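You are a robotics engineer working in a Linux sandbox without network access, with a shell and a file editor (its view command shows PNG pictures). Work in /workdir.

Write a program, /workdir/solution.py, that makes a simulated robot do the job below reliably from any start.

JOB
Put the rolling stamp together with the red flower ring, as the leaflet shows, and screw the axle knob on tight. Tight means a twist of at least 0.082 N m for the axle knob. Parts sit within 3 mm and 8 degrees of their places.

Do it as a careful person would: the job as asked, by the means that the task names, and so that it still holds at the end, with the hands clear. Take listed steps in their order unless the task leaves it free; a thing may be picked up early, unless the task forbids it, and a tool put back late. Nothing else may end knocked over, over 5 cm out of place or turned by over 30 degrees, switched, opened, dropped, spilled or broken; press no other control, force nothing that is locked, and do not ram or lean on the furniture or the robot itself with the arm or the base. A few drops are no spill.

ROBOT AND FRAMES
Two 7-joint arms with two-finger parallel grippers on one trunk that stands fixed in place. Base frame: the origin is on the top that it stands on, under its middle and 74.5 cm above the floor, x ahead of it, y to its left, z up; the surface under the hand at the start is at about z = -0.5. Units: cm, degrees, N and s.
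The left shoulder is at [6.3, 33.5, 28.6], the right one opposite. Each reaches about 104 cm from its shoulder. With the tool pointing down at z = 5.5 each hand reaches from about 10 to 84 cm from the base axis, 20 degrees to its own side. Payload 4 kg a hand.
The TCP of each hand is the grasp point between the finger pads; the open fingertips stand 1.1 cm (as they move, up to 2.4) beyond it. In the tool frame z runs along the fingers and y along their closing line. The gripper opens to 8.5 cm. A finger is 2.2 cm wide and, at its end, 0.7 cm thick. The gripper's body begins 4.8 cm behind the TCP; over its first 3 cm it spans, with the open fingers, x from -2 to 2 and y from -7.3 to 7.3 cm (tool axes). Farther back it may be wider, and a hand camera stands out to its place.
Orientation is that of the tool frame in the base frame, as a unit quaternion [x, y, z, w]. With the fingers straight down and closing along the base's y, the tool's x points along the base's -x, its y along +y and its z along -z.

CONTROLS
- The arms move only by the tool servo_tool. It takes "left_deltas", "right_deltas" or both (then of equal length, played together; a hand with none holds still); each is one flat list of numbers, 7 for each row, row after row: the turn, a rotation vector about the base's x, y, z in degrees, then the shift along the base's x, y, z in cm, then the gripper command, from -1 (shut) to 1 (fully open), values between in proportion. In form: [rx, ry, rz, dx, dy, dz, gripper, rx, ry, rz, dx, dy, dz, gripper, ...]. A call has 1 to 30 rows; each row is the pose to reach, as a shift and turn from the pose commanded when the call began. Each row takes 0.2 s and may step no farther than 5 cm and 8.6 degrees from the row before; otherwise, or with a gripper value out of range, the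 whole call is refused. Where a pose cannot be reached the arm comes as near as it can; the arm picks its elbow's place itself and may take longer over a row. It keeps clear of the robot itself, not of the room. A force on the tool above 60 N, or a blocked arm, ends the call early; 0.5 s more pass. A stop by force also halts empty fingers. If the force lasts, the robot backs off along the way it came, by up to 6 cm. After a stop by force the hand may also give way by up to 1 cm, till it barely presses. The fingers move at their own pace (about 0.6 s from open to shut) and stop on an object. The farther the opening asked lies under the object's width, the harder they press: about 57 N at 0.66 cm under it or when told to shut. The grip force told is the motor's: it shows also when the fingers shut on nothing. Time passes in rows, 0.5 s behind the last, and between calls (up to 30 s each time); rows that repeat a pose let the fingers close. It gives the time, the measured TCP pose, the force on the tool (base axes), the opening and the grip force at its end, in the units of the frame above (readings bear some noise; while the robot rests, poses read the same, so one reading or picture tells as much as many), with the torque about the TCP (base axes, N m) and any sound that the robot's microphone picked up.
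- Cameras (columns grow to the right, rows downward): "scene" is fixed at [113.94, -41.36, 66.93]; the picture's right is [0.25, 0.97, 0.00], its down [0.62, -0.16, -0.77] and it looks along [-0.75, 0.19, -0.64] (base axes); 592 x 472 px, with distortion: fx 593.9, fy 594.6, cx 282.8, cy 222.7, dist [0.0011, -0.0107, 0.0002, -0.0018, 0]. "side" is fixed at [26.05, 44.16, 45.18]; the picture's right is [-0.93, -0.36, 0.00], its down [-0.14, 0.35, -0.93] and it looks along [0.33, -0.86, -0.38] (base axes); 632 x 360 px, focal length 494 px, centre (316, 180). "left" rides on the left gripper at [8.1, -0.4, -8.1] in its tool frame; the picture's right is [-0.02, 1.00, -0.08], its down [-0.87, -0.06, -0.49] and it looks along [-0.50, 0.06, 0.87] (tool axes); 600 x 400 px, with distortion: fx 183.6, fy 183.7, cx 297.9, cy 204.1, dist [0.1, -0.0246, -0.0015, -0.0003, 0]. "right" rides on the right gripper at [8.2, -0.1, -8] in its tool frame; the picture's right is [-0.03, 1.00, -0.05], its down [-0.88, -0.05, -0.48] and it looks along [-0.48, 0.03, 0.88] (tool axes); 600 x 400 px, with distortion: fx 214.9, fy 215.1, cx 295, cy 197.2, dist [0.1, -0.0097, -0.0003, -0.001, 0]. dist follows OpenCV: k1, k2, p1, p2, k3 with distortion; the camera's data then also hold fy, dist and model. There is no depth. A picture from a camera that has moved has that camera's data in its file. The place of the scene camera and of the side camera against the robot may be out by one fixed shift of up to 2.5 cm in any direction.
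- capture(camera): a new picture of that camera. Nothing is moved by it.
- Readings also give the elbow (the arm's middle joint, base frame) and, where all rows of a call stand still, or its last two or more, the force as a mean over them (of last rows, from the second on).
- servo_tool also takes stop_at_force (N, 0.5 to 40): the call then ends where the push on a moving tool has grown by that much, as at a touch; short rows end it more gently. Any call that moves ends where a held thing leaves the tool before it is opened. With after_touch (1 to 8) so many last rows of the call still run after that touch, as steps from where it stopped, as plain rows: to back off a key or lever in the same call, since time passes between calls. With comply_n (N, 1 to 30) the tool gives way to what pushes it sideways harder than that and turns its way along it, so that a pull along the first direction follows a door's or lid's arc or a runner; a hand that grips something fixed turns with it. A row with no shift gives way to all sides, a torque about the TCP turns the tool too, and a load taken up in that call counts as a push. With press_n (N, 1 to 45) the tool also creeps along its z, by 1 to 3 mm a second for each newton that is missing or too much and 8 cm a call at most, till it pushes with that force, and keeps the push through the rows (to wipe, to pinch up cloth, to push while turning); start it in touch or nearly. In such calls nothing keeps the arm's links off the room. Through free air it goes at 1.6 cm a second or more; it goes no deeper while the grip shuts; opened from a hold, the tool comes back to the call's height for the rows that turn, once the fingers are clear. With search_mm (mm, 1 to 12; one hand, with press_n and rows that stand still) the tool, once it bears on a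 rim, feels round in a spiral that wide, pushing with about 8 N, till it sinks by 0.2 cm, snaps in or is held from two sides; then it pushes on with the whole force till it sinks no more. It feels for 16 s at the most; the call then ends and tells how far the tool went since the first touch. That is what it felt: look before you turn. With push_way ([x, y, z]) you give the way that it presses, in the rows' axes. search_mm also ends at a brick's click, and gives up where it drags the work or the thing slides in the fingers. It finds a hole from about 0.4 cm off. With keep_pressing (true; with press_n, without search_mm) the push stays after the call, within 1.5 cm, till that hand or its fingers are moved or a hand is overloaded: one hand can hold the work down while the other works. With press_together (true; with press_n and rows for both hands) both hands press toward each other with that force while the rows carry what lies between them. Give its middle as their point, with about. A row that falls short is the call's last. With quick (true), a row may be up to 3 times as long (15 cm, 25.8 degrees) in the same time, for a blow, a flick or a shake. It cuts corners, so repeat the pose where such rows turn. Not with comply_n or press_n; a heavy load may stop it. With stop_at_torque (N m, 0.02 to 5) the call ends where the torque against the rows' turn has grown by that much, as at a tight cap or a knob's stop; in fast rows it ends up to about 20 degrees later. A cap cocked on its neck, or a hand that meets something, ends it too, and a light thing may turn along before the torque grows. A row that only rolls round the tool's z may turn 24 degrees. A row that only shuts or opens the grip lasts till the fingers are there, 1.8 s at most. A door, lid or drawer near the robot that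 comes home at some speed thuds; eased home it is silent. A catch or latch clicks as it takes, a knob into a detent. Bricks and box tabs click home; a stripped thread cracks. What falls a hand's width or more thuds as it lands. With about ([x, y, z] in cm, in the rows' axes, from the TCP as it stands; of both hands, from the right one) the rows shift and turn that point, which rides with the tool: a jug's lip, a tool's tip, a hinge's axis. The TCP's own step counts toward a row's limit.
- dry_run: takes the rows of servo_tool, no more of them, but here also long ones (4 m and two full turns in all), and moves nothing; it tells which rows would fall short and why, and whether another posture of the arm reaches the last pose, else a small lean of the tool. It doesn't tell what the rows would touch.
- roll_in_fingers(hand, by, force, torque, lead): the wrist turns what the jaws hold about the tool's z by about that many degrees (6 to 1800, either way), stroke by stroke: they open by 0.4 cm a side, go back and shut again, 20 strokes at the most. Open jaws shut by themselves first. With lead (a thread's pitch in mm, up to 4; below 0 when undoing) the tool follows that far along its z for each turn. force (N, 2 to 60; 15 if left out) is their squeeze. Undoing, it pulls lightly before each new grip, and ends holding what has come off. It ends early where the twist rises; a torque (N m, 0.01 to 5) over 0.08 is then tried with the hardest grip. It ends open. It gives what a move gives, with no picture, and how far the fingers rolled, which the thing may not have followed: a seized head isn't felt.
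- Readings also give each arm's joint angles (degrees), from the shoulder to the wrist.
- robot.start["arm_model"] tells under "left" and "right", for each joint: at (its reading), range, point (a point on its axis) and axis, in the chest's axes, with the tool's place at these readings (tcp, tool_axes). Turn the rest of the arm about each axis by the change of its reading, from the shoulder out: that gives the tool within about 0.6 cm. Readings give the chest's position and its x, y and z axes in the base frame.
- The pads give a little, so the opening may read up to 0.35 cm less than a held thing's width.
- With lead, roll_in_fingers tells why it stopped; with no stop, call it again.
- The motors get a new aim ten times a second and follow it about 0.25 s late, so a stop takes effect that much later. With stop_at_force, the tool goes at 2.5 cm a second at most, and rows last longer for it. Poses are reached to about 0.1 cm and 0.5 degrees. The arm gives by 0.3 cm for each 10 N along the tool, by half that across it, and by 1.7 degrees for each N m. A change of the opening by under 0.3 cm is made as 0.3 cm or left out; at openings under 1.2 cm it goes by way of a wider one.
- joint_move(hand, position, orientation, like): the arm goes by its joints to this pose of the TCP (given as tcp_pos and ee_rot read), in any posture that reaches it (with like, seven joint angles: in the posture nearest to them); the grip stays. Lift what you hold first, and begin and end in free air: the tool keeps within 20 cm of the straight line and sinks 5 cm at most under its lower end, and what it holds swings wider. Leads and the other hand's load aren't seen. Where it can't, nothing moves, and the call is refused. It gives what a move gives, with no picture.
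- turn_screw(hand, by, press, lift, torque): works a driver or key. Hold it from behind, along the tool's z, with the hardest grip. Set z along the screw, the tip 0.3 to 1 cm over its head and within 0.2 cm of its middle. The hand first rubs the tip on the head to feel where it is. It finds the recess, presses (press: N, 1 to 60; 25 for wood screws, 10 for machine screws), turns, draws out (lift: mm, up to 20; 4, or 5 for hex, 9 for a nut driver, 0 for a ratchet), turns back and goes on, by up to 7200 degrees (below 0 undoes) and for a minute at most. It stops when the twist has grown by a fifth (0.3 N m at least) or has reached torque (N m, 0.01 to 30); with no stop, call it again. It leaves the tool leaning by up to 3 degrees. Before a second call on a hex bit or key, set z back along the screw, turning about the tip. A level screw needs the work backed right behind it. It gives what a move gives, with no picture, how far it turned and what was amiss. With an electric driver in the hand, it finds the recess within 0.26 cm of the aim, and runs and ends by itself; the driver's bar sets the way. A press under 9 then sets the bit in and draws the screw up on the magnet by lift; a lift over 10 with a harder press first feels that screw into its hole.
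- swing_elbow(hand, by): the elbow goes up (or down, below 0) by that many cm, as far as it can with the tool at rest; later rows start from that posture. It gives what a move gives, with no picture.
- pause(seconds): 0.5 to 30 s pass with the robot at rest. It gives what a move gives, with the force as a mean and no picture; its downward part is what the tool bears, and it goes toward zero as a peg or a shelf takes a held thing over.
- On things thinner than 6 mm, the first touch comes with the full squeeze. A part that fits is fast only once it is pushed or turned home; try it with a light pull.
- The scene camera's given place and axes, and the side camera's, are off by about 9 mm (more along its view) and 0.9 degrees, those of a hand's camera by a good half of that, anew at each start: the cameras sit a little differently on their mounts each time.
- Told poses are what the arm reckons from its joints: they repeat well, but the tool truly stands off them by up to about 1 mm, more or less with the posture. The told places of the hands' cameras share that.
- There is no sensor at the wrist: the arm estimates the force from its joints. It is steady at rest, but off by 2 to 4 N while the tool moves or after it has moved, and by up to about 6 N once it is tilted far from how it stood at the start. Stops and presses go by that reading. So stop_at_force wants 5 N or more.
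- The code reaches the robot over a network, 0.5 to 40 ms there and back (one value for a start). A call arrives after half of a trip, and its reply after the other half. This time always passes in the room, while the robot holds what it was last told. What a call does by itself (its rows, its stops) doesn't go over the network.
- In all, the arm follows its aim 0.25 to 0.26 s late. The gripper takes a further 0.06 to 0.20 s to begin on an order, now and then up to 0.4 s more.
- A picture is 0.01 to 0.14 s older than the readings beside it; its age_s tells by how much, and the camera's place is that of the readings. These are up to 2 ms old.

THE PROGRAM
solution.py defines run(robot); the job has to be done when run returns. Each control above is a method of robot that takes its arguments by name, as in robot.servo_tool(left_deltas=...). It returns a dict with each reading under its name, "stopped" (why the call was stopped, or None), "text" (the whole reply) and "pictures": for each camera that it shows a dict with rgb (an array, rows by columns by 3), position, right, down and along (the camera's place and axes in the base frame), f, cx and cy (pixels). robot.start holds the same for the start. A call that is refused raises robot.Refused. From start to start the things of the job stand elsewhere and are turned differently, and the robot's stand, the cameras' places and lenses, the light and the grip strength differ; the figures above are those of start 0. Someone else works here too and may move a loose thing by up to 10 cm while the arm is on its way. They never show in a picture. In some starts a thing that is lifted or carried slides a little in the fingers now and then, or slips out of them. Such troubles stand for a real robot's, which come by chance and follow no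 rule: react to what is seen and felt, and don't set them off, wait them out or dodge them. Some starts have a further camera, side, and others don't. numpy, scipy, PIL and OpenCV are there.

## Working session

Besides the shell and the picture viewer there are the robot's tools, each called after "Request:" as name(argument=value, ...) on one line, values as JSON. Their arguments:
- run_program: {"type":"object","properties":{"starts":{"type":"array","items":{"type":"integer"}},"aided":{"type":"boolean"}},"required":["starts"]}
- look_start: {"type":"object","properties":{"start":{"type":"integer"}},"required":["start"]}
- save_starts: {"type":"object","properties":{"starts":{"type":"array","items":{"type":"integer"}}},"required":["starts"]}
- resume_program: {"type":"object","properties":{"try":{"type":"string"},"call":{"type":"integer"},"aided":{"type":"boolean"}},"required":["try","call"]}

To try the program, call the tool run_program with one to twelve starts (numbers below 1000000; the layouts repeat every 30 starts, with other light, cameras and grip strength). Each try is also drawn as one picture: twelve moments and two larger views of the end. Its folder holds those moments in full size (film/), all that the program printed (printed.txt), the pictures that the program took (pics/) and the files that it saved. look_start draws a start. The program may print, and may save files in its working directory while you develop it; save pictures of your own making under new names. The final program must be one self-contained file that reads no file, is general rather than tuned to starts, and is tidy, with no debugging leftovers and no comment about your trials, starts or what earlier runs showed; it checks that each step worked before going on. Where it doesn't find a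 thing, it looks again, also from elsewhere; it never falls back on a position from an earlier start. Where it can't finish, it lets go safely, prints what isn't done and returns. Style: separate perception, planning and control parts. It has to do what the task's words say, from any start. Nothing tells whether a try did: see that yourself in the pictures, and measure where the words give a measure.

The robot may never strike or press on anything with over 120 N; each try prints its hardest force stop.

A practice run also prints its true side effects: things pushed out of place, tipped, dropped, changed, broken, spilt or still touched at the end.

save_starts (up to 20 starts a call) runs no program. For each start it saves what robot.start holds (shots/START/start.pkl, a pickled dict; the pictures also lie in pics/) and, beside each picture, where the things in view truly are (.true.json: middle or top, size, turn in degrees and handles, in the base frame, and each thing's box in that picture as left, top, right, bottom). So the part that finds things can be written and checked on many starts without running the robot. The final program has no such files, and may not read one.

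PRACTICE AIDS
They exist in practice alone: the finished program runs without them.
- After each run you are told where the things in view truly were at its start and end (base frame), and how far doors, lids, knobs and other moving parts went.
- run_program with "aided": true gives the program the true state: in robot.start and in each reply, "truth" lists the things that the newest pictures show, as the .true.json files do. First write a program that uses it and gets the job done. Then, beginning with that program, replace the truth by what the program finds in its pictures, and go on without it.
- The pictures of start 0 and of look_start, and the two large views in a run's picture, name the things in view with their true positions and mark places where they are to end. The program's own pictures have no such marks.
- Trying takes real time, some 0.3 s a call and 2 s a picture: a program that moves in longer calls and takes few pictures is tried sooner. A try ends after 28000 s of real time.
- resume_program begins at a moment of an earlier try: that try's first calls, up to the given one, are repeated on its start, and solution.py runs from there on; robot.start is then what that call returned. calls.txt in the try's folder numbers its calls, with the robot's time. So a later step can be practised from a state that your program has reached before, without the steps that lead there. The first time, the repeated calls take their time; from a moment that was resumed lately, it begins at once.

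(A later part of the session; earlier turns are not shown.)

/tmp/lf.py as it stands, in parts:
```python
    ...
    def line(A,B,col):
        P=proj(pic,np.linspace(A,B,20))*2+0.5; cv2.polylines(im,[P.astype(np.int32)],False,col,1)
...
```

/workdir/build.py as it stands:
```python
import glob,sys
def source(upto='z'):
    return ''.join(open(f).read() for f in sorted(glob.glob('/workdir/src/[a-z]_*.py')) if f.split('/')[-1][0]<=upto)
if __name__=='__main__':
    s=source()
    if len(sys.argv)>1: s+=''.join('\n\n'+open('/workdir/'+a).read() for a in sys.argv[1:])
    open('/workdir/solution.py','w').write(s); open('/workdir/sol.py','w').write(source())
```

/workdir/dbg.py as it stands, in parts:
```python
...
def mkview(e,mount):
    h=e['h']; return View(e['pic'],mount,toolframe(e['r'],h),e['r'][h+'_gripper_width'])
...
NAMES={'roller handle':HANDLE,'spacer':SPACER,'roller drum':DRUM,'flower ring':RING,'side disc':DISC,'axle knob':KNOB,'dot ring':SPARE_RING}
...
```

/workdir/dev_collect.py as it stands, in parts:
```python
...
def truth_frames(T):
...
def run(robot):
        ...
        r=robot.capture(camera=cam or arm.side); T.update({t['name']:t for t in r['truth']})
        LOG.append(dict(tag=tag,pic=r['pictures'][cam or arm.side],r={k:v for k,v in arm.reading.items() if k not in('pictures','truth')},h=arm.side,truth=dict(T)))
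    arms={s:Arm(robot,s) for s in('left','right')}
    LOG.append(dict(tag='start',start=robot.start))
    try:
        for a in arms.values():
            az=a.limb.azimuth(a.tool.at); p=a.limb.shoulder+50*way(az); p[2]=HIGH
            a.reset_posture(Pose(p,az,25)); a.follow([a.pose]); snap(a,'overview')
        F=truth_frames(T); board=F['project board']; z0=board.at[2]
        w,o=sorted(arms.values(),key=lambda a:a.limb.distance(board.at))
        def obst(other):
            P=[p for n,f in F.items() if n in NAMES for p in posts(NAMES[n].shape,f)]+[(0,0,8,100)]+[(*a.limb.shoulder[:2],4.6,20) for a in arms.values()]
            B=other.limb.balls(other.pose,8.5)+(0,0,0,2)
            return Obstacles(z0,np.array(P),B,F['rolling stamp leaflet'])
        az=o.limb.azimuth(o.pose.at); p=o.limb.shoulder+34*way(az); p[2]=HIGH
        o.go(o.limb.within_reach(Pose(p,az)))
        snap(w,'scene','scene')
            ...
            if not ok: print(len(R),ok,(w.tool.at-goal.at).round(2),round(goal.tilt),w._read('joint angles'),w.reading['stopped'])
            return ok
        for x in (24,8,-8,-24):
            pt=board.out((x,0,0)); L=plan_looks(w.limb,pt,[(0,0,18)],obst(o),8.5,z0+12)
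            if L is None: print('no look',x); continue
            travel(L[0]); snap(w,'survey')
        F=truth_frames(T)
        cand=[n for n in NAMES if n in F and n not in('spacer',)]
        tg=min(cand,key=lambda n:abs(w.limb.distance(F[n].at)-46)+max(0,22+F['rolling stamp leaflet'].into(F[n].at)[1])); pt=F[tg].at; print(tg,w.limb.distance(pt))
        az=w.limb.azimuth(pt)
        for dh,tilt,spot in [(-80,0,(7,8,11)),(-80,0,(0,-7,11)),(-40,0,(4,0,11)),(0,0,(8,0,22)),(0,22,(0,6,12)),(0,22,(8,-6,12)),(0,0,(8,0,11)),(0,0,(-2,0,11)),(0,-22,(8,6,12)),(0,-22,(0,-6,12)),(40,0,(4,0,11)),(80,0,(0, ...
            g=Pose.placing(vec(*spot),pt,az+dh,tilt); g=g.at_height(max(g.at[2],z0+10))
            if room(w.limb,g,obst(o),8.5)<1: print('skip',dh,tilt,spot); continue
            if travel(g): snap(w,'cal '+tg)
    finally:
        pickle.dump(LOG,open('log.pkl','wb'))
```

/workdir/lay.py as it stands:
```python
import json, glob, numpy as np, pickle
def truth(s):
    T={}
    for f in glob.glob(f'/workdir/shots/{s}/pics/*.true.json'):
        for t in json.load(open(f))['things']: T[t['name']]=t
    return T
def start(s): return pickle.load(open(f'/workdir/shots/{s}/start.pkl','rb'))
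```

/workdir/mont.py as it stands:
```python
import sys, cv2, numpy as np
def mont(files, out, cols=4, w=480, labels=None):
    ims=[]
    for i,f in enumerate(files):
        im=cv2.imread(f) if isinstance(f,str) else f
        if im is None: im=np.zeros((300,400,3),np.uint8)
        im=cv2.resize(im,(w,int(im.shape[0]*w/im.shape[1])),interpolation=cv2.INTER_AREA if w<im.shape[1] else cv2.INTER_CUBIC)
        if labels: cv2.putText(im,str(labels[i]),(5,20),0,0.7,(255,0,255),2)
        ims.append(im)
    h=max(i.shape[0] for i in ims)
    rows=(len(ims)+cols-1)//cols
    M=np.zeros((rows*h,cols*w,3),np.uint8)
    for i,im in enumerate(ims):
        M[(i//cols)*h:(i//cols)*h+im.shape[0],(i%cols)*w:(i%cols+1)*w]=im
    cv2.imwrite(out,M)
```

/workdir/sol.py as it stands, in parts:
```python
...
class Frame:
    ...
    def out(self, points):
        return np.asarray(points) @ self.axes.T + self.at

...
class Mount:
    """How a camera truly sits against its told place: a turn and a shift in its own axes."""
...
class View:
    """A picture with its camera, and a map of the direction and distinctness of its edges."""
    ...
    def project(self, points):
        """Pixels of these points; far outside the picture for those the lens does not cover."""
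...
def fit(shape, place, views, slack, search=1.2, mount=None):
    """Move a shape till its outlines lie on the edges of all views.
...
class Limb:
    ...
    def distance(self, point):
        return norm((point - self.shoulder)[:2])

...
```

Request:
run_program(starts=[31,32,34,35,36,37,38,39,40,41,42,43], aided=true)

```text
start 31: the program ran to its end; ended at 49 s after 36 calls; force stops 0; side effects: none; picture: runs/014_start31/film.png
truly, at the start (base frame, cm): roller handle middle [55.0, -21.0, 3.9], turned -35.0 degrees; spacer middle [69.5, -9.8, 0.7], turned 68.0 degrees; roller drum middle [88.3, -22.8, 2.1], turned 16.0 degrees; flower ring middle [56.0, -6.7, 1.9], turned -5.0 degrees; side disc middle [40.8, -5.6, 1.2], turned 160.0 degrees; axle knob middle [51.1, 0.6, 1.2], turned -49.0 degrees; rolling stamp leaflet middle [45.9, -44.2, 13.1], turned 149.0 degrees; project board middle [60.5, -20.5, 0.2], turned 148.0 degrees
truly, at the end (base frame, cm): roller handle middle [55.0, -21.0, 3.9], turned -35.0 degrees; spacer middle [69.5, -9.8, 0.7], turned 68.0 degrees; roller drum middle [88.3, -22.8, 2.1], turned 16.0 degrees; flower ring middle [56.0, -6.7, 1.9], turned -5.0 degrees; side disc middle [40.8, -5.6, 1.2], turned 160.0 degrees; axle knob middle [51.1, 0.6, 1.2], turned -49.0 degrees; project board middle [60.5, -20.5, 0.2], turned 148.0 degrees; dot ring middle [71.2, -35.4, 1.9], turned 148.0 degrees; rolling stamp leaflet middle [45.9, -44.2, 13.1], turned 149.0 degrees
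side disc 44.30006884870496
skip -80 0 (7, 8, 11)
skip 0 22 (8, -6, 12)
skip 0 -22 (8, 6, 12)

start 32: the program crashed; ended at 19 s after 8 calls; force stops 0; side effects: none; picture: runs/014_start32/film.png
truly, at the start (base frame, cm): roller handle middle [40.0, 46.3, 3.5], turned -48.0 degrees; spacer middle [53.7, 35.8, 0.7], turned 134.0 degrees; roller drum middle [59.9, 54.4, 1.7], turned 37.0 degrees; flower ring middle [27.8, 36.7, 1.5], turned -20.0 degrees; side disc middle [21.3, 34.0, 0.8], turned 119.0 degrees; axle knob middle [53.6, 51.6, 0.8], turned 36.0 degrees; project board middle [49.2, 42.1, -0.2], turned -139.0 degrees; dot ring middle [66.6, 48.0, 1.5], turned -139.0 degrees
truly, at the end (base frame, cm): roller handle middle [40.0, 46.3, 3.5], turned -48.0 degrees; spacer middle [53.7, 35.8, 0.7], turned 134.0 degrees; roller drum middle [59.9, 54.4, 1.7], turned 37.0 degrees; flower ring middle [27.8, 36.7, 1.5], turned -20.0 degrees; side disc middle [21.3, 34.0, 0.8], turned 119.0 degrees; axle knob middle [53.6, 51.6, 0.8], turned 36.0 degrees; project board middle [49.2, 42.1, -0.2], turned -139.0 degrees; dot ring middle [66.6, 48.0, 1.5], turned -139.0 degrees
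Traceback (most recent call last):
  File "solution.py", line 705, in run
    pt=board.out((x,0,0)); L=plan_looks(w.limb,pt,[(0,0,18)],obst(o),8.5,z0+12)
                                                             ~~~~^^^
  File "solution.py", line 694, in obst
    return Obstacles(z0,np.array(P),B,F['rolling stamp leaflet'])
                                      ~^^^^^^^^^^^^^^^^^^^^^^^^^
KeyError: 'rolling stamp leaflet'

start 34: the program ran to its end; ended at 53 s after 38 calls; force stops 0; side effects: none; picture: runs/014_start34/film.png
truly, at the start (base frame, cm): roller handle middle [48.3, 15.3, 3.5], turned -176.0 degrees; spacer middle [53.3, 23.3, 0.6], turned 145.0 degrees; roller drum middle [21.9, 28.4, 1.7], turned 31.0 degrees; flower ring middle [68.6, 26.9, 1.4], turned -12.0 degrees; side disc middle [25.9, 12.1, 0.7], turned 44.0 degrees; axle knob middle [23.1, 16.9, 0.8], turned -38.0 degrees; rolling stamp leaflet middle [51.7, -4.0, 12.7], turned -174.0 degrees; project board middle [44.6, 24.8, -0.2], turned -169.0 degrees; dot ring middle [62.6, 21.3, 1.4], turned -169.0 degrees
truly, at the end (base frame, cm): roller handle middle [48.3, 15.3, 3.5], turned -176.0 degrees; spacer middle [53.3, 23.3, 0.6], turned 145.0 degrees; roller drum middle [21.9, 28.4, 1.7], turned 31.0 degrees; flower ring middle [68.6, 26.9, 1.4], turned -12.0 degrees; side disc middle [25.9, 12.1, 0.7], turned 44.0 degrees; axle knob middle [23.1, 16.9, 0.8], turned -38.0 degrees; project board middle [44.6, 24.8, -0.2], turned -169.0 degrees; dot ring middle [62.6, 21.3, 1.4], turned -169.0 degrees; rolling stamp leaflet middle [51.7, -4.0, 12.7], turned -174.0 degrees
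roller handle 52.79986010429392
skip 0 -22 (0, -6, 12)
skip 80 0 (7, -8, 11)

start 35: the program ran to its end; ended at 54 s after 40 calls; force stops 0; side effects: none; picture: runs/014_start35/film.png
truly, at the start (base frame, cm): roller handle middle [55.3, -5.8, 3.5], turned 178.0 degrees; spacer middle [76.7, -18.8, 0.7], turned -166.0 degrees; roller drum middle [71.8, -13.0, 1.7], turned 0.0 degrees; flower ring middle [49.0, -13.4, 1.5], turned -171.0 degrees; side disc middle [52.7, -20.1, 0.8], turned 6.0 degrees; axle knob middle [40.5, -13.7, 0.8], turned -161.0 degrees; rolling stamp leaflet middle [42.6, -40.0, 12.7], turned 148.0 degrees; dot ring middle [69.3, -29.1, 1.5], turned 145.0 degrees; project board middle [59.3, -13.6, -0.2], turned 145.0 degrees
truly, at the end (base frame, cm): roller handle middle [55.3, -5.8, 3.5], turned 178.0 degrees; spacer middle [76.7, -18.8, 0.7], turned -166.0 degrees; roller drum middle [71.8, -13.0, 1.7], turned 0.0 degrees; flower ring middle [49.0, -13.4, 1.5], turned -171.0 degrees; side disc middle [52.7, -20.1, 0.8], turned 6.0 degrees; axle knob middle [40.5, -13.7, 0.8], turned -161.0 degrees; project board middle [59.3, -13.6, -0.2], turned 145.0 degrees; dot ring middle [69.3, -29.1, 1.5], turned 145.0 degrees; rolling stamp leaflet middle [42.6, -40.0, 12.7], turned 148.0 degrees
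flower ring 47.25632232834036
skip 0 22 (8, -6, 12)

start 36: the program ran to its end; ended at 49 s after 36 calls; force stops 0; side effects: none; picture: runs/014_start36/film.png
truly, at the start (base frame, cm): roller handle middle [43.9, 51.3, 3.5], turned 40.0 degrees; spacer middle [61.5, 63.4, 0.7], turned -74.0 degrees; roller drum middle [20.5, 44.6, 1.8], turned 108.0 degrees; flower ring middle [30.2, 53.7, 1.5], turned -52.0 degrees; side disc middle [34.0, 32.6, 0.8], turned -53.0 degrees; axle knob middle [51.3, 42.8, 0.9], turned 28.0 degrees; rolling stamp leaflet middle [45.4, 17.9, 12.8], turned -140.0 degrees; project board middle [41.3, 49.1, -0.1], turned -143.0 degrees; dot ring middle [59.1, 53.9, 1.5], turned -143.0 degrees
truly, at the end (base frame, cm): roller handle middle [43.9, 51.3, 3.5], turned 40.0 degrees; spacer middle [61.5, 63.4, 0.7], turned -74.0 degrees; roller drum middle [20.5, 44.6, 1.8], turned 108.0 degrees; flower ring middle [30.2, 53.7, 1.5], turned -52.0 degrees; side disc middle [34.0, 32.6, 0.8], turned -53.0 degrees; axle knob middle [51.3, 42.8, 0.9], turned 28.0 degrees; project board middle [41.3, 49.1, -0.1], turned -143.0 degrees; dot ring middle [59.1, 53.9, 1.5], turned -143.0 degrees; rolling stamp leaflet middle [45.4, 17.9, 12.8], turned -140.0 degrees
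flower ring 31.838908586821884
skip 0 0 (8, 0, 22)
skip 0 22 (0, 6, 12)
skip 0 22 (8, -6, 12)

start 37: the program ran to its end; ended at 54 s after 40 calls; force stops 0; side effects: none; picture: runs/014_start37/film.png
truly, at the start (base frame, cm): roller handle middle [52.0, 30.1, 3.6], turned 21.0 degrees; spacer middle [79.0, 21.2, 0.1], turned 81.0 degrees; roller drum middle [30.1, 22.7, 1.8], turned 10.0 degrees; flower ring middle [51.3, 39.4, 1.6], turned 116.0 degrees; side disc middle [32.5, 14.1, 0.9], turned 170.0 degrees; axle knob middle [67.3, 37.8, 0.9], turned 178.0 degrees; rolling stamp leaflet middle [59.2, -1.7, 12.8], turned -165.0 degrees; project board middle [51.8, 31.2, -0.1], turned -161.0 degrees
truly, at the end (base frame, cm): roller handle middle [52.0, 30.1, 3.6], turned 21.0 degrees; spacer middle [79.0, 21.2, 0.1], turned 81.0 degrees; roller drum middle [30.1, 22.7, 1.8], turned 10.0 degrees; flower ring middle [51.3, 39.4, 1.6], turned 116.0 degrees; side disc middle [32.5, 14.1, 0.9], turned 170.0 degrees; axle knob middle [67.3, 37.8, 0.9], turned 178.0 degrees; project board middle [51.8, 31.2, -0.1], turned -161.0 degrees; dot ring middle [70.2, 30.1, 1.6], turned -161.0 degrees; rolling stamp leaflet middle [59.2, -1.7, 12.8], turned -165.0 degrees
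flower ring 45.75126337053437
skip 0 22 (8, -6, 12)

start 38: the program ran to its end; ended at 55 s after 40 calls; force stops 0; side effects: none; picture: runs/014_start38/film.png
truly, at the start (base frame, cm): roller handle middle [79.3, -29.4, 3.5], turned 153.0 degrees; spacer middle [45.9, -32.3, 0.7], turned 49.0 degrees; roller drum middle [74.0, -42.5, 1.7], turned 10.0 degrees; flower ring middle [56.3, -11.2, 1.5], turned 159.0 degrees; side disc middle [49.6, -21.4, 0.8], turned -139.0 degrees; axle knob middle [34.3, -10.4, 0.8], turned 91.0 degrees; rolling stamp leaflet middle [41.3, -51.4, 12.8], turned 134.0 degrees; dot ring middle [63.8, -41.3, 1.5], turned 142.0 degrees; project board middle [54.8, -25.2, -0.2], turned 142.0 degrees
truly, at the end (base frame, cm): roller handle middle [79.3, -29.4, 3.5], turned 153.0 degrees; spacer middle [45.9, -32.3, 0.7], turned 49.0 degrees; roller drum middle [74.0, -42.5, 1.7], turned 10.0 degrees; flower ring middle [56.3, -11.2, 1.5], turned 159.0 degrees; side disc middle [49.6, -21.4, 0.8], turned -139.0 degrees; axle knob middle [34.3, -10.4, 0.8], turned 91.0 degrees; project board middle [54.8, -25.2, -0.2], turned 142.0 degrees; dot ring middle [63.8, -41.3, 1.5], turned 142.0 degrees; rolling stamp leaflet middle [41.3, -51.4, 12.8], turned 134.0 degrees
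side disc 45.13606540229222
skip 0 22 (8, -6, 12)

start 39: the program ran to its end; ended at 54 s after 40 calls; force stops 0; side effects: none; picture: runs/014_start39/film.png
truly, at the start (base frame, cm): roller handle middle [51.2, 24.1, 3.7], turned -147.0 degrees; spacer middle [65.7, 26.5, 0.9], turned 113.0 degrees; roller drum middle [71.4, 36.0, 1.9], turned -125.0 degrees; flower ring middle [34.1, 29.6, 1.7], turned 38.0 degrees; side disc middle [54.1, 10.7, 1.0], turned 56.0 degrees; axle knob middle [51.0, 32.9, 1.0], turned 131.0 degrees; rolling stamp leaflet middle [53.8, -4.9, 13.0], turned -174.0 degrees; project board middle [54.3, 22.2, 0.0], turned -172.0 degrees; dot ring middle [72.1, 17.6, 1.7], turned -172.0 degrees
truly, at the end (base frame, cm): roller handle middle [51.2, 24.1, 3.7], turned -147.0 degrees; spacer middle [65.7, 26.5, 0.9], turned 113.0 degrees; roller drum middle [71.4, 36.0, 1.9], turned -125.0 degrees; flower ring middle [34.1, 29.6, 1.7], turned 38.0 degrees; side disc middle [54.1, 10.7, 1.0], turned 56.0 degrees; axle knob middle [51.0, 32.9, 1.0], turned 131.0 degrees; project board middle [54.3, 22.2, 0.0], turned -172.0 degrees; dot ring middle [72.1, 17.6, 1.7], turned -172.0 degrees; rolling stamp leaflet middle [53.8, -4.9, 13.0], turned -174.0 degrees
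axle knob 44.990111135670695
skip 0 22 (8, -6, 12)

start 40: the program ran to its end; ended at 44 s after 28 calls; force stops 0; side effects: none; picture: runs/014_start40/film.png
truly, at the start (base frame, cm): roller handle middle [46.0, -15.2, 3.3], turned 22.0 degrees; spacer middle [65.6, -30.7, 0.5], turned 28.0 degrees; roller drum middle [65.1, -20.9, 1.5], turned -79.0 degrees; flower ring middle [45.2, -34.1, 1.3], turned -94.0 degrees; side disc middle [30.6, -22.3, 0.6], turned 168.0 degrees; axle knob middle [71.1, -37.7, 0.6], turned 122.0 degrees; rolling stamp leaflet middle [32.3, -48.9, 12.6], turned 133.0 degrees; project board middle [53.5, -27.2, -0.4], turned 140.0 degrees; dot ring middle [62.1, -43.5, 1.3], turned 140.0 degrees
truly, at the end (base frame, cm): roller handle middle [46.0, -15.2, 3.3], turned 22.0 degrees; spacer middle [65.6, -30.7, 0.5], turned 28.0 degrees; roller drum middle [65.1, -20.9, 1.5], turned -79.0 degrees; flower ring middle [45.2, -34.1, 1.3], turned -94.0 degrees; side disc middle [30.6, -22.3, 0.6], turned 168.0 degrees; axle knob middle [71.1, -37.7, 0.6], turned 122.0 degrees; project board middle [53.5, -27.2, -0.4], turned 140.0 degrees; dot ring middle [62.1, -43.5, 1.3], turned 140.0 degrees; rolling stamp leaflet middle [32.3, -48.9, 12.6], turned 133.0 degrees
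roller drum 60.333740145958124
skip -80 0 (7, 8, 11)
skip -40 0 (4, 0, 11)
skip 0 0 (-2, 0, 11)
skip 0 -22 (8, 6, 12)
skip 0 -22 (0, -6, 12)
skip 40 0 (4, 0, 11)
skip 80 0 (7, -8, 11)

start 41: the program ran to its end; ended at 52 s after 38 calls; force stops 0; side effects: none; picture: runs/014_start41/film.png
truly, at the start (base frame, cm): roller handle middle [60.6, -5.8, 3.8], turned -132.0 degrees; spacer middle [85.8, -18.7, 1.0], turned 36.0 degrees; roller drum middle [67.1, -22.1, 2.0], turned 153.0 degrees; flower ring middle [48.5, 2.5, 1.8], turned 110.0 degrees; side disc middle [43.6, -3.9, 1.1], turned -137.0 degrees; axle knob middle [82.8, -16.2, 1.1], turned -141.0 degrees; rolling stamp leaflet middle [41.8, -40.7, 13.0], turned 150.0 degrees; project board middle [66.0, -18.7, 0.1], turned 142.0 degrees; dot ring middle [75.1, -34.7, 1.8], turned 142.0 degrees
truly, at the end (base frame, cm): roller handle middle [60.6, -5.8, 3.8], turned -132.0 degrees; spacer middle [85.8, -18.7, 1.0], turned 36.0 degrees; roller drum middle [67.1, -22.1, 2.0], turned 153.0 degrees; flower ring middle [48.5, 2.5, 1.8], turned 110.0 degrees; side disc middle [43.6, -3.9, 1.1], turned -137.0 degrees; axle knob middle [82.8, -16.2, 1.1], turned -141.0 degrees; project board middle [66.0, -18.7, 0.1], turned 142.0 degrees; rolling stamp leaflet middle [41.8, -40.7, 13.0], turned 150.0 degrees; dot ring middle [75.1, -34.7, 1.8], turned 142.0 degrees
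side disc 47.553360554223715
skip -80 0 (7, 8, 11)
skip 0 -22 (8, 6, 12)

start 42: the program ran to its end; ended at 55 s after 40 calls; force stops 0; side effects: none; picture: runs/014_start42/film.png
truly, at the start (base frame, cm): roller handle middle [44.2, 20.8, 3.9], turned -114.0 degrees; spacer middle [53.3, 25.0, 1.1], turned 77.0 degrees; roller drum middle [64.9, 29.6, 2.1], turned -15.0 degrees; flower ring middle [17.0, 21.9, 1.9], turned 84.0 degrees; side disc middle [35.0, 9.3, 1.2], turned 93.0 degrees; axle knob middle [26.7, 29.5, 1.2], turned -75.0 degrees; rolling stamp leaflet middle [36.4, -12.8, 13.1], turned -169.0 degrees; project board middle [41.6, 18.3, 0.2], turned 178.0 degrees; dot ring middle [58.3, 10.7, 1.9], turned 178.0 degrees
truly, at the end (base frame, cm): roller handle middle [44.2, 20.8, 3.9], turned -114.0 degrees; spacer middle [53.3, 25.0, 1.1], turned 77.0 degrees; roller drum middle [64.9, 29.6, 2.1], turned -15.0 degrees; flower ring middle [17.0, 21.9, 1.9], turned 84.0 degrees; side disc middle [35.0, 9.3, 1.2], turned 93.0 degrees; axle knob middle [26.7, 29.5, 1.2], turned -75.0 degrees; dot ring middle [58.3, 10.7, 1.9], turned 178.0 degrees; project board middle [41.6, 18.3, 0.2], turned 178.0 degrees; rolling stamp leaflet middle [36.4, -12.8, 13.1], turned -169.0 degrees
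roller handle 41.658783764067046
skip 0 22 (8, -6, 12)

start 43: the program ran to its end; ended at 51 s after 38 calls; force stops 0; side effects: none; picture: runs/014_start43/film.png
truly, at the start (base frame, cm): roller handle middle [25.4, 51.2, 3.9], turned -147.0 degrees; spacer middle [60.8, 63.4, 1.0], turned -123.0 degrees; roller drum middle [32.5, 41.1, 2.1], turned -97.0 degrees; flower ring middle [43.1, 34.8, 1.9], turned -48.0 degrees; side disc middle [22.3, 40.2, 1.1], turned 91.0 degrees; axle knob middle [32.3, 29.9, 1.2], turned -4.0 degrees; project board middle [40.3, 46.0, 0.2], turned -153.0 degrees; rolling stamp leaflet middle [55.5, 15.4, 13.1], turned -150.0 degrees; dot ring middle [58.6, 47.6, 1.9], turned -153.0 degrees
truly, at the end (base frame, cm): roller handle middle [25.4, 51.2, 3.9], turned -147.0 degrees; spacer middle [60.8, 63.4, 1.0], turned -123.0 degrees; roller drum middle [32.5, 41.1, 2.1], turned -97.0 degrees; flower ring middle [43.1, 34.8, 1.9], turned -48.0 degrees; side disc middle [22.3, 40.2, 1.1], turned 91.0 degrees; axle knob middle [32.3, 29.9, 1.2], turned -4.0 degrees; project board middle [40.3, 46.0, 0.2], turned -153.0 degrees; dot ring middle [58.6, 47.6, 1.9], turned -153.0 degrees; rolling stamp leaflet middle [55.5, 15.4, 13.1], turned -150.0 degrees
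roller handle 34.17789285209747
skip 0 22 (0, 6, 12)
skip 0 22 (8, -6, 12)
```

```bash
cd /workdir && python - <<'E'
s=open('dev_collect.py').read()
s=s.replace("        F=truth_frames(T); board","""        import sys,os; sys.path.insert(0,'/workdir'); import lay
        for n,t in lay.truth(int(os.getcwd().split('start')[-1])%30).items(): T.setdefault(n,t)
        F=truth_frames(T); board""").replace("print('skip',dh,tilt,spot); ","").replace("; print(tg,w.limb.distance(pt))","")
open('dev_collect.py','w').write(s)
E
python build.py dev_collect.py; python -c "
import lay
print([s for s in range(30) if 'rolling stamp leaflet' not in lay.truth(s)])"
```

```text
[2]
```

Request:
run_program(starts=[44,45,46,47,48,49,50,51,52,53,54,55], aided=true)

```text
start 44: the program ran to its end; ended at 51 s after 38 calls; force stops 0; side effects: none; picture: runs/015_start44/film.png
truly, at the start (base frame, cm): roller handle middle [36.9, 45.1, 3.4], turned -91.0 degrees; spacer middle [52.8, 45.2, 0.6], turned 149.0 degrees; roller drum middle [43.6, 31.0, 1.6], turned -137.0 degrees; flower ring middle [60.4, 62.0, 1.4], turned 113.0 degrees; side disc middle [27.7, 21.0, 0.7], turned 88.0 degrees; axle knob middle [21.8, 27.8, 0.7], turned -90.0 degrees; rolling stamp leaflet middle [54.9, 10.7, 12.7], turned -137.0 degrees; project board middle [43.4, 43.7, -0.3], turned -143.0 degrees; dot ring middle [61.2, 48.3, 1.4], turned -143.0 degrees
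truly, at the end (base frame, cm): roller handle middle [36.9, 45.1, 3.4], turned -91.0 degrees; spacer middle [52.8, 45.2, 0.6], turned 149.0 degrees; roller drum middle [43.6, 31.0, 1.6], turned -137.0 degrees; flower ring middle [60.4, 62.0, 1.4], turned 113.0 degrees; side disc middle [27.7, 21.0, 0.7], turned 88.0 degrees; axle knob middle [21.8, 27.8, 0.7], turned -90.0 degrees; project board middle [43.4, 43.7, -0.3], turned -143.0 degrees; dot ring middle [61.2, 48.3, 1.4], turned -143.0 degrees; rolling stamp leaflet middle [54.9, 10.7, 12.7], turned -137.0 degrees

start 45: the program ran to its end; ended at 55 s after 40 calls; force stops 0; side effects: none; picture: runs/015_start45/film.png
truly, at the start (base frame, cm): roller handle middle [64.0, 12.8, 4.0], turned 17.0 degrees; spacer middle [84.8, 15.1, 1.2], turned -123.0 degrees; roller drum middle [50.4, 29.7, 2.2], turned -48.0 degrees; flower ring middle [61.1, 22.5, 2.0], turned 142.0 degrees; side disc middle [45.9, 11.0, 1.3], turned 125.0 degrees; axle knob middle [53.7, 4.7, 1.3], turned -167.0 degrees; rolling stamp leaflet middle [60.4, -10.5, 13.2], turned -179.0 degrees; project board middle [62.4, 16.6, 0.3], turned 178.0 degrees
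truly, at the end (base frame, cm): roller handle middle [68.9, 14.8, 4.0], turned 17.0 degrees; spacer middle [84.8, 15.1, 1.2], turned -123.0 degrees; roller drum middle [50.4, 29.7, 2.2], turned -48.0 degrees; flower ring middle [61.1, 22.5, 2.0], turned 142.0 degrees; side disc middle [45.9, 11.0, 1.3], turned 125.0 degrees; axle knob middle [53.7, 4.7, 1.3], turned -167.0 degrees; project board middle [62.4, 16.6, 0.3], turned 178.0 degrees; dot ring middle [79.1, 9.1, 2.0], turned 178.0 degrees; rolling stamp leaflet middle [60.4, -10.5, 13.2], turned -179.0 degrees

start 46: the program ran to its end; ended at 48 s after 32 calls; force stops 0; side effects: none; picture: runs/015_start46/film.png
truly, at the start (base frame, cm): roller handle middle [77.0, -20.3, 3.8], turned 134.0 degrees; spacer middle [66.8, -25.4, 0.9], turned -44.0 degrees; roller drum middle [58.8, -3.9, 2.0], turned -84.0 degrees; flower ring middle [60.3, -27.8, 1.8], turned -109.0 degrees; side disc middle [42.7, 6.8, 0.9], turned -179.0 degrees; axle knob middle [58.1, -19.6, 1.1], turned 18.0 degrees; rolling stamp leaflet middle [49.1, -44.8, 13.0], turned 149.0 degrees; project board middle [61.5, -17.0, 0.1], turned 152.0 degrees; dot ring middle [73.1, -31.3, 1.8], turned 152.0 degrees
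truly, at the end (base frame, cm): roller handle middle [77.0, -20.3, 3.8], turned 134.0 degrees; spacer middle [66.8, -25.4, 0.9], turned -44.0 degrees; roller drum middle [58.8, -3.9, 2.0], turned -84.0 degrees; flower ring middle [60.3, -27.8, 1.8], turned -109.0 degrees; side disc middle [42.7, 6.8, 0.9], turned -179.0 degrees; axle knob middle [58.1, -19.6, 1.1], turned 18.0 degrees; project board middle [61.5, -17.0, 0.1], turned 152.0 degrees; dot ring middle [73.1, -31.3, 1.8], turned 152.0 degrees

start 47: the program crashed; ended at 17 s after 6 calls; force stops 0; side effects: none; picture: runs/015_start47/film.png
truly, at the start (base frame, cm): roller handle middle [44.8, 29.8, 3.7], turned -102.0 degrees; spacer middle [91.7, 44.4, 0.9], turned -67.0 degrees; roller drum middle [47.8, 12.6, 1.9], turned 21.0 degrees; flower ring middle [69.4, 28.4, 1.7], turned -138.0 degrees; side disc middle [60.1, 41.0, 1.0], turned -129.0 degrees; axle knob middle [70.7, 41.8, 1.0], turned -39.0 degrees; rolling stamp leaflet middle [64.3, 0.0, 13.0], turned -167.0 degrees
truly, at the end (base frame, cm): roller handle middle [44.8, 29.8, 3.7], turned -102.0 degrees; spacer middle [91.7, 44.4, 0.9], turned -67.0 degrees; roller drum middle [47.8, 12.6, 1.9], turned 21.0 degrees; flower ring middle [69.4, 28.4, 1.7], turned -138.0 degrees; side disc middle [60.1, 41.0, 1.0], turned -129.0 degrees; axle knob middle [70.7, 41.8, 1.0], turned -39.0 degrees; rolling stamp leaflet middle [64.3, 0.0, 13.0], turned -167.0 degrees
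Traceback (most recent call last):
  File "solution.py", line 691, in run
    F=truth_frames(T); board=F['project board']; z0=board.at[2]
                             ~^^^^^^^^^^^^^^^^^
KeyError: 'project board'

start 48: the program ran to its end; ended at 53 s after 38 calls; force stops 0; side effects: none; picture: runs/015_start48/film.png
truly, at the start (base frame, cm): roller handle middle [50.1, 29.5, 4.0], turned -4.0 degrees; spacer middle [50.9, 8.9, 1.1], turned 154.0 degrees; roller drum middle [72.5, 25.0, 2.2], turned -122.0 degrees; flower ring middle [29.9, 20.9, 1.9], turned -74.0 degrees; side disc middle [35.0, 28.5, 1.2], turned 22.0 degrees; axle knob middle [58.4, 17.0, 1.3], turned -89.0 degrees; rolling stamp leaflet middle [54.1, -10.9, 13.2], turned -176.0 degrees; project board middle [47.7, 17.0, 0.3], turned -177.0 degrees; dot ring middle [65.1, 11.0, 1.9], turned -177.0 degrees
truly, at the end (base frame, cm): roller handle middle [50.1, 29.5, 4.0], turned -4.0 degrees; spacer middle [50.9, 8.9, 1.1], turned 154.0 degrees; roller drum middle [72.5, 25.0, 2.2], turned -122.0 degrees; flower ring middle [29.9, 20.9, 1.9], turned -74.0 degrees; side disc middle [35.0, 28.5, 1.2], turned 22.0 degrees; axle knob middle [58.4, 17.0, 1.3], turned -89.0 degrees; project board middle [47.7, 17.0, 0.3], turned -177.0 degrees; dot ring middle [65.1, 11.0, 1.9], turned -177.0 degrees; rolling stamp leaflet middle [54.1, -10.9, 13.2], turned -176.0 degrees

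start 49: the program ran to its end; ended at 55 s after 40 calls; force stops 0; side effects: none; picture: runs/015_start49/film.png
truly, at the start (base frame, cm): roller handle middle [40.4, 22.1, 3.4], turned -31.0 degrees; spacer middle [54.9, 9.3, 0.6], turned -73.0 degrees; roller drum middle [20.7, 28.0, 1.6], turned 122.0 degrees; flower ring middle [65.3, 23.8, 1.4], turned 58.0 degrees; side disc middle [22.2, 9.3, 0.7], turned 150.0 degrees; axle knob middle [68.9, 16.8, 0.7], turned 127.0 degrees; rolling stamp leaflet middle [36.9, -11.5, 12.6], turned 170.0 degrees; project board middle [47.6, 19.3, -0.3], turned 178.0 degrees; dot ring middle [64.4, 11.9, 1.4], turned 178.0 degrees
truly, at the end (base frame, cm): roller handle middle [40.4, 22.1, 3.4], turned -31.0 degrees; spacer middle [54.9, 9.3, 0.6], turned -73.0 degrees; roller drum middle [20.7, 28.0, 1.6], turned 122.0 degrees; flower ring middle [65.3, 23.8, 1.4], turned 58.0 degrees; side disc middle [22.2, 9.3, 0.7], turned 150.0 degrees; axle knob middle [68.9, 16.8, 0.7], turned 127.0 degrees; dot ring middle [64.4, 11.9, 1.4], turned 178.0 degrees; project board middle [47.6, 19.3, -0.3], turned 178.0 degrees; rolling stamp leaflet middle [36.9, -11.5, 12.6], turned 170.0 degrees

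start 50: the program ran to its end; ended at 48 s after 34 calls; force stops 0; side effects: none; picture: runs/015_start50/film.png
truly, at the start (base frame, cm): roller handle middle [50.9, -27.2, 3.4], turned 21.0 degrees; spacer middle [55.8, -41.2, 0.6], turned -162.0 degrees; roller drum middle [39.8, -14.2, 1.6], turned -178.0 degrees; flower ring middle [70.5, -36.4, 1.4], turned -145.0 degrees; side disc middle [45.1, -10.2, 0.5], turned -60.0 degrees; axle knob middle [37.1, -36.1, 0.7], turned -113.0 degrees; dot ring middle [56.7, -49.4, 1.4], turned 137.0 degrees; rolling stamp leaflet middle [29.3, -52.4, 12.6], turned 131.0 degrees; project board middle [49.1, -32.7, -0.3], turned 137.0 degrees
truly, at the end (base frame, cm): roller handle middle [50.9, -27.2, 3.4], turned 21.0 degrees; spacer middle [55.8, -41.2, 0.6], turned -162.0 degrees; roller drum middle [39.8, -14.2, 1.6], turned -178.0 degrees; flower ring middle [70.5, -36.4, 1.4], turned -145.0 degrees; side disc middle [45.1, -10.2, 0.5], turned -60.0 degrees; axle knob middle [37.1, -36.1, 0.7], turned -113.0 degrees; project board middle [49.1, -32.7, -0.3], turned 137.0 degrees; rolling stamp leaflet middle [29.3, -52.4, 12.6], turned 131.0 degrees; dot ring middle [56.7, -49.4, 1.4], turned 137.0 degrees

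start 51: the program ran to its end; ended at 54 s after 38 calls; force stops 0; side effects: none; picture: runs/015_start51/film.png
truly, at the start (base frame, cm): roller handle middle [63.4, -19.8, 3.3], turned -165.0 degrees; spacer middle [49.7, -10.6, 0.4], turned 68.0 degrees; roller drum middle [39.1, -19.6, 1.5], turned 25.0 degrees; flower ring middle [51.3, -28.4, 1.2], turned -4.0 degrees; side disc middle [28.5, -14.2, 0.5], turned 67.0 degrees; axle knob middle [38.0, -29.4, 0.6], turned 139.0 degrees; rolling stamp leaflet middle [30.6, -47.4, 12.5], turned 131.0 degrees; dot ring middle [61.5, -42.7, 1.2], turned 139.0 degrees; project board middle [53.3, -26.2, -0.4], turned 139.0 degrees
truly, at the end (base frame, cm): roller handle middle [63.4, -19.8, 3.3], turned -165.0 degrees; spacer middle [49.7, -10.6, 0.4], turned 68.0 degrees; roller drum middle [39.1, -19.6, 1.5], turned 25.0 degrees; flower ring middle [51.3, -28.4, 1.2], turned -4.0 degrees; side disc middle [28.5, -14.2, 0.5], turned 67.0 degrees; axle knob middle [38.0, -29.4, 0.6], turned 139.0 degrees; dot ring middle [61.5, -42.7, 1.2], turned 139.0 degrees; project board middle [53.3, -26.2, -0.4], turned 139.0 degrees; rolling stamp leaflet middle [30.6, -47.4, 12.5], turned 131.0 degrees

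start 52: the program ran to its end; ended at 45 s after 32 calls; force stops 0; side effects: none; picture: runs/015_start52/film.png
truly, at the start (base frame, cm): roller handle middle [64.4, -23.9, 3.1], turned 134.0 degrees; spacer middle [51.3, -4.3, 0.3], turned -63.0 degrees; roller drum middle [80.1, -27.3, 1.3], turned -179.0 degrees; flower ring middle [66.3, -15.0, 1.1], turned -3.0 degrees; side disc middle [38.3, -1.5, -0.3], turned 115.0 degrees; axle knob middle [52.7, -7.4, 0.4], turned 23.0 degrees; rolling stamp leaflet middle [35.5, -44.8, 12.3], turned 156.0 degrees; project board middle [61.1, -25.7, -0.6], turned 144.0 degrees
truly, at the end (base frame, cm): roller handle middle [64.4, -23.9, 3.1], turned 134.0 degrees; spacer middle [51.3, -4.3, 0.3], turned -63.0 degrees; roller drum middle [80.1, -27.3, 1.3], turned -179.0 degrees; flower ring middle [66.3, -15.0, 1.1], turned -3.0 degrees; side disc middle [38.3, -1.5, -0.3], turned 115.0 degrees; axle knob middle [52.7, -7.4, 0.4], turned 23.0 degrees; project board middle [61.1, -25.7, -0.6], turned 144.0 degrees; rolling stamp leaflet middle [35.5, -44.8, 12.3], turned 156.0 degrees

start 53: the program ran to its end; ended at 54 s after 40 calls; force stops 0; side effects: none; picture: runs/015_start53/film.png
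truly, at the start (base frame, cm): roller handle middle [46.7, 45.0, 3.4], turned 99.0 degrees; spacer middle [50.5, 52.1, 0.5], turned 18.0 degrees; roller drum middle [27.3, 38.9, 1.6], turned 88.0 degrees; flower ring middle [61.8, 62.6, 1.3], turned -36.0 degrees; side disc middle [55.5, 35.9, 0.6], turned -66.0 degrees; axle knob middle [21.1, 30.0, 0.7], turned 90.0 degrees; project board middle [45.6, 40.3, -0.3], turned -150.0 degrees; dot ring middle [63.8, 42.8, 1.3], turned -150.0 degrees; rolling stamp leaflet middle [64.5, 16.4, 12.6], turned -157.0 degrees
truly, at the end (base frame, cm): roller handle middle [46.7, 45.0, 3.4], turned 99.0 degrees; spacer middle [50.5, 52.1, 0.5], turned 18.0 degrees; roller drum middle [27.3, 38.9, 1.6], turned 88.0 degrees; flower ring middle [61.8, 62.6, 1.3], turned -36.0 degrees; side disc middle [55.5, 35.9, 0.6], turned -66.0 degrees; axle knob middle [21.1, 30.0, 0.7], turned 90.0 degrees; rolling stamp leaflet middle [64.5, 16.4, 12.6], turned -157.0 degrees; dot ring middle [63.8, 42.8, 1.3], turned -150.0 degrees; project board middle [45.6, 40.3, -0.3], turned -150.0 degrees

start 54: the program ran to its end; ended at 53 s after 38 calls; force stops 0; side effects: none; picture: runs/015_start54/film.png
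truly, at the start (base frame, cm): roller handle middle [62.0, -36.2, 3.1], turned -155.0 degrees; spacer middle [69.1, -38.5, 0.3], turned 158.0 degrees; roller drum middle [74.0, -43.4, 1.3], turned -19.0 degrees; flower ring middle [51.2, -15.9, 1.1], turned 11.0 degrees; side disc middle [40.6, -37.5, 0.4], turned 42.0 degrees; axle knob middle [36.5, -8.2, 0.4], turned 119.0 degrees; rolling stamp leaflet middle [28.3, -52.4, 12.3], turned 129.0 degrees; dot ring middle [55.5, -48.5, 1.1], turned 132.0 degrees; project board middle [49.4, -31.2, -0.6], turned 132.0 degrees
truly, at the end (base frame, cm): roller handle middle [62.0, -36.2, 3.1], turned -155.0 degrees; spacer middle [69.1, -38.5, 0.3], turned 158.0 degrees; roller drum middle [74.0, -43.4, 1.3], turned -19.0 degrees; flower ring middle [51.2, -15.9, 1.1], turned 11.0 degrees; side disc middle [40.6, -37.5, 0.4], turned 42.0 degrees; axle knob middle [36.5, -8.2, 0.4], turned 119.0 degrees; project board middle [49.4, -31.2, -0.6], turned 132.0 degrees; dot ring middle [55.5, -48.5, 1.1], turned 132.0 degrees; rolling stamp leaflet middle [28.3, -52.4, 12.3], turned 129.0 degrees

start 55: the program ran to its end; ended at 53 s after 38 calls; force stops 0; side effects: none; picture: runs/015_start55/film.png
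truly, at the start (base frame, cm): roller handle middle [66.1, 36.1, 3.8], turned 133.0 degrees; spacer middle [50.5, 38.0, 0.9], turned 114.0 degrees; roller drum middle [49.8, 17.5, 2.0], turned 38.0 degrees; flower ring middle [38.4, 34.5, 1.7], turned -147.0 degrees; side disc middle [27.9, 22.2, 1.0], turned -156.0 degrees; axle knob middle [43.5, 24.5, 1.1], turned 31.0 degrees; rolling stamp leaflet middle [40.9, -6.5, 13.0], turned -164.0 degrees; project board middle [46.8, 25.1, 0.1], turned -172.0 degrees; dot ring middle [64.6, 20.7, 1.7], turned -172.0 degrees
truly, at the end (base frame, cm): roller handle middle [66.1, 36.1, 3.8], turned 133.0 degrees; spacer middle [50.5, 38.0, 0.9], turned 114.0 degrees; roller drum middle [49.8, 17.5, 2.0], turned 38.0 degrees; flower ring middle [38.4, 34.5, 1.7], turned -147.0 degrees; side disc middle [27.9, 22.2, 1.0], turned -156.0 degrees; axle knob middle [43.5, 24.5, 1.1], turned 31.0 degrees; project board middle [46.8, 25.1, 0.1], turned -172.0 degrees; dot ring middle [64.6, 20.7, 1.7], turned -172.0 degrees; rolling stamp leaflet middle [40.9, -6.5, 13.0], turned -164.0 degrees
```

```bash
cd /workdir && cat > /tmp/t4.py <<'E'
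import sys,time,glob; sys.path.insert(0,'/workdir')
from dbg import *
ims=[]
for d in ('014_start34','015_start45'):
    L=pickle.load(open(f'/workdir/runs/{d}/log.pkl','rb'))
    E=[e for e in L if e['tag'].startswith('cal')]; n=E[0]['tag'][4:]; F=truth_frames(E[0]['truth']); m=Mount()
    fit(NAMES[n].shape,F[n],[mkview(e,m) for e in E[:7]],[1,1,1,.01,.01,5],mount=m)
    for e in [e for e in L if e['tag'] in('overview','scene') and e['h']=='left']:
        v=mkview(e,m) if e['tag']=='overview' else View(e['pic'])
        x,s=np.meshgrid(np.arange(23,-23,-.05),np.arange(32,-2,-.05)); a=np.radians(28)
        P=F['rolling stamp leaflet'].out(np.stack([-x,s*np.sin(a),s*np.cos(a)],-1)); px=v.project(P).astype(np.float32)
        im=cv2.remap(v.rgb,px[...,0],px[...,1],cv2.INTER_CUBIC).clip(0,255).astype(np.uint8)[...,::-1].copy()
        for k in range(0,31,5): cv2.line(im,(0,(32-k)*20),(30,(32-k)*20),(0,255,0),1)
        for k in range(-20,21,5): cv2.line(im,((23+k)*20,680),((23+k)*20,650),(0,255,0),1)
        ims.append(im)
mont(ims,'/workdir/v/a.png',2,800)
ims=[]
for d in ('013_start0','013_start3','015_start46','015_start52'):
    L=pickle.load(open(f'/workdir/runs/{d}/log.pkl','rb'))
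    ims+=[e['pic']['rgb'][...,::-1].copy() for e in L if e['tag'] in('overview','survey')][:6]
mont(ims,'/workdir/v/b.png',6,320)
E
python /tmp/t4.py
```

```text
(no output)
```

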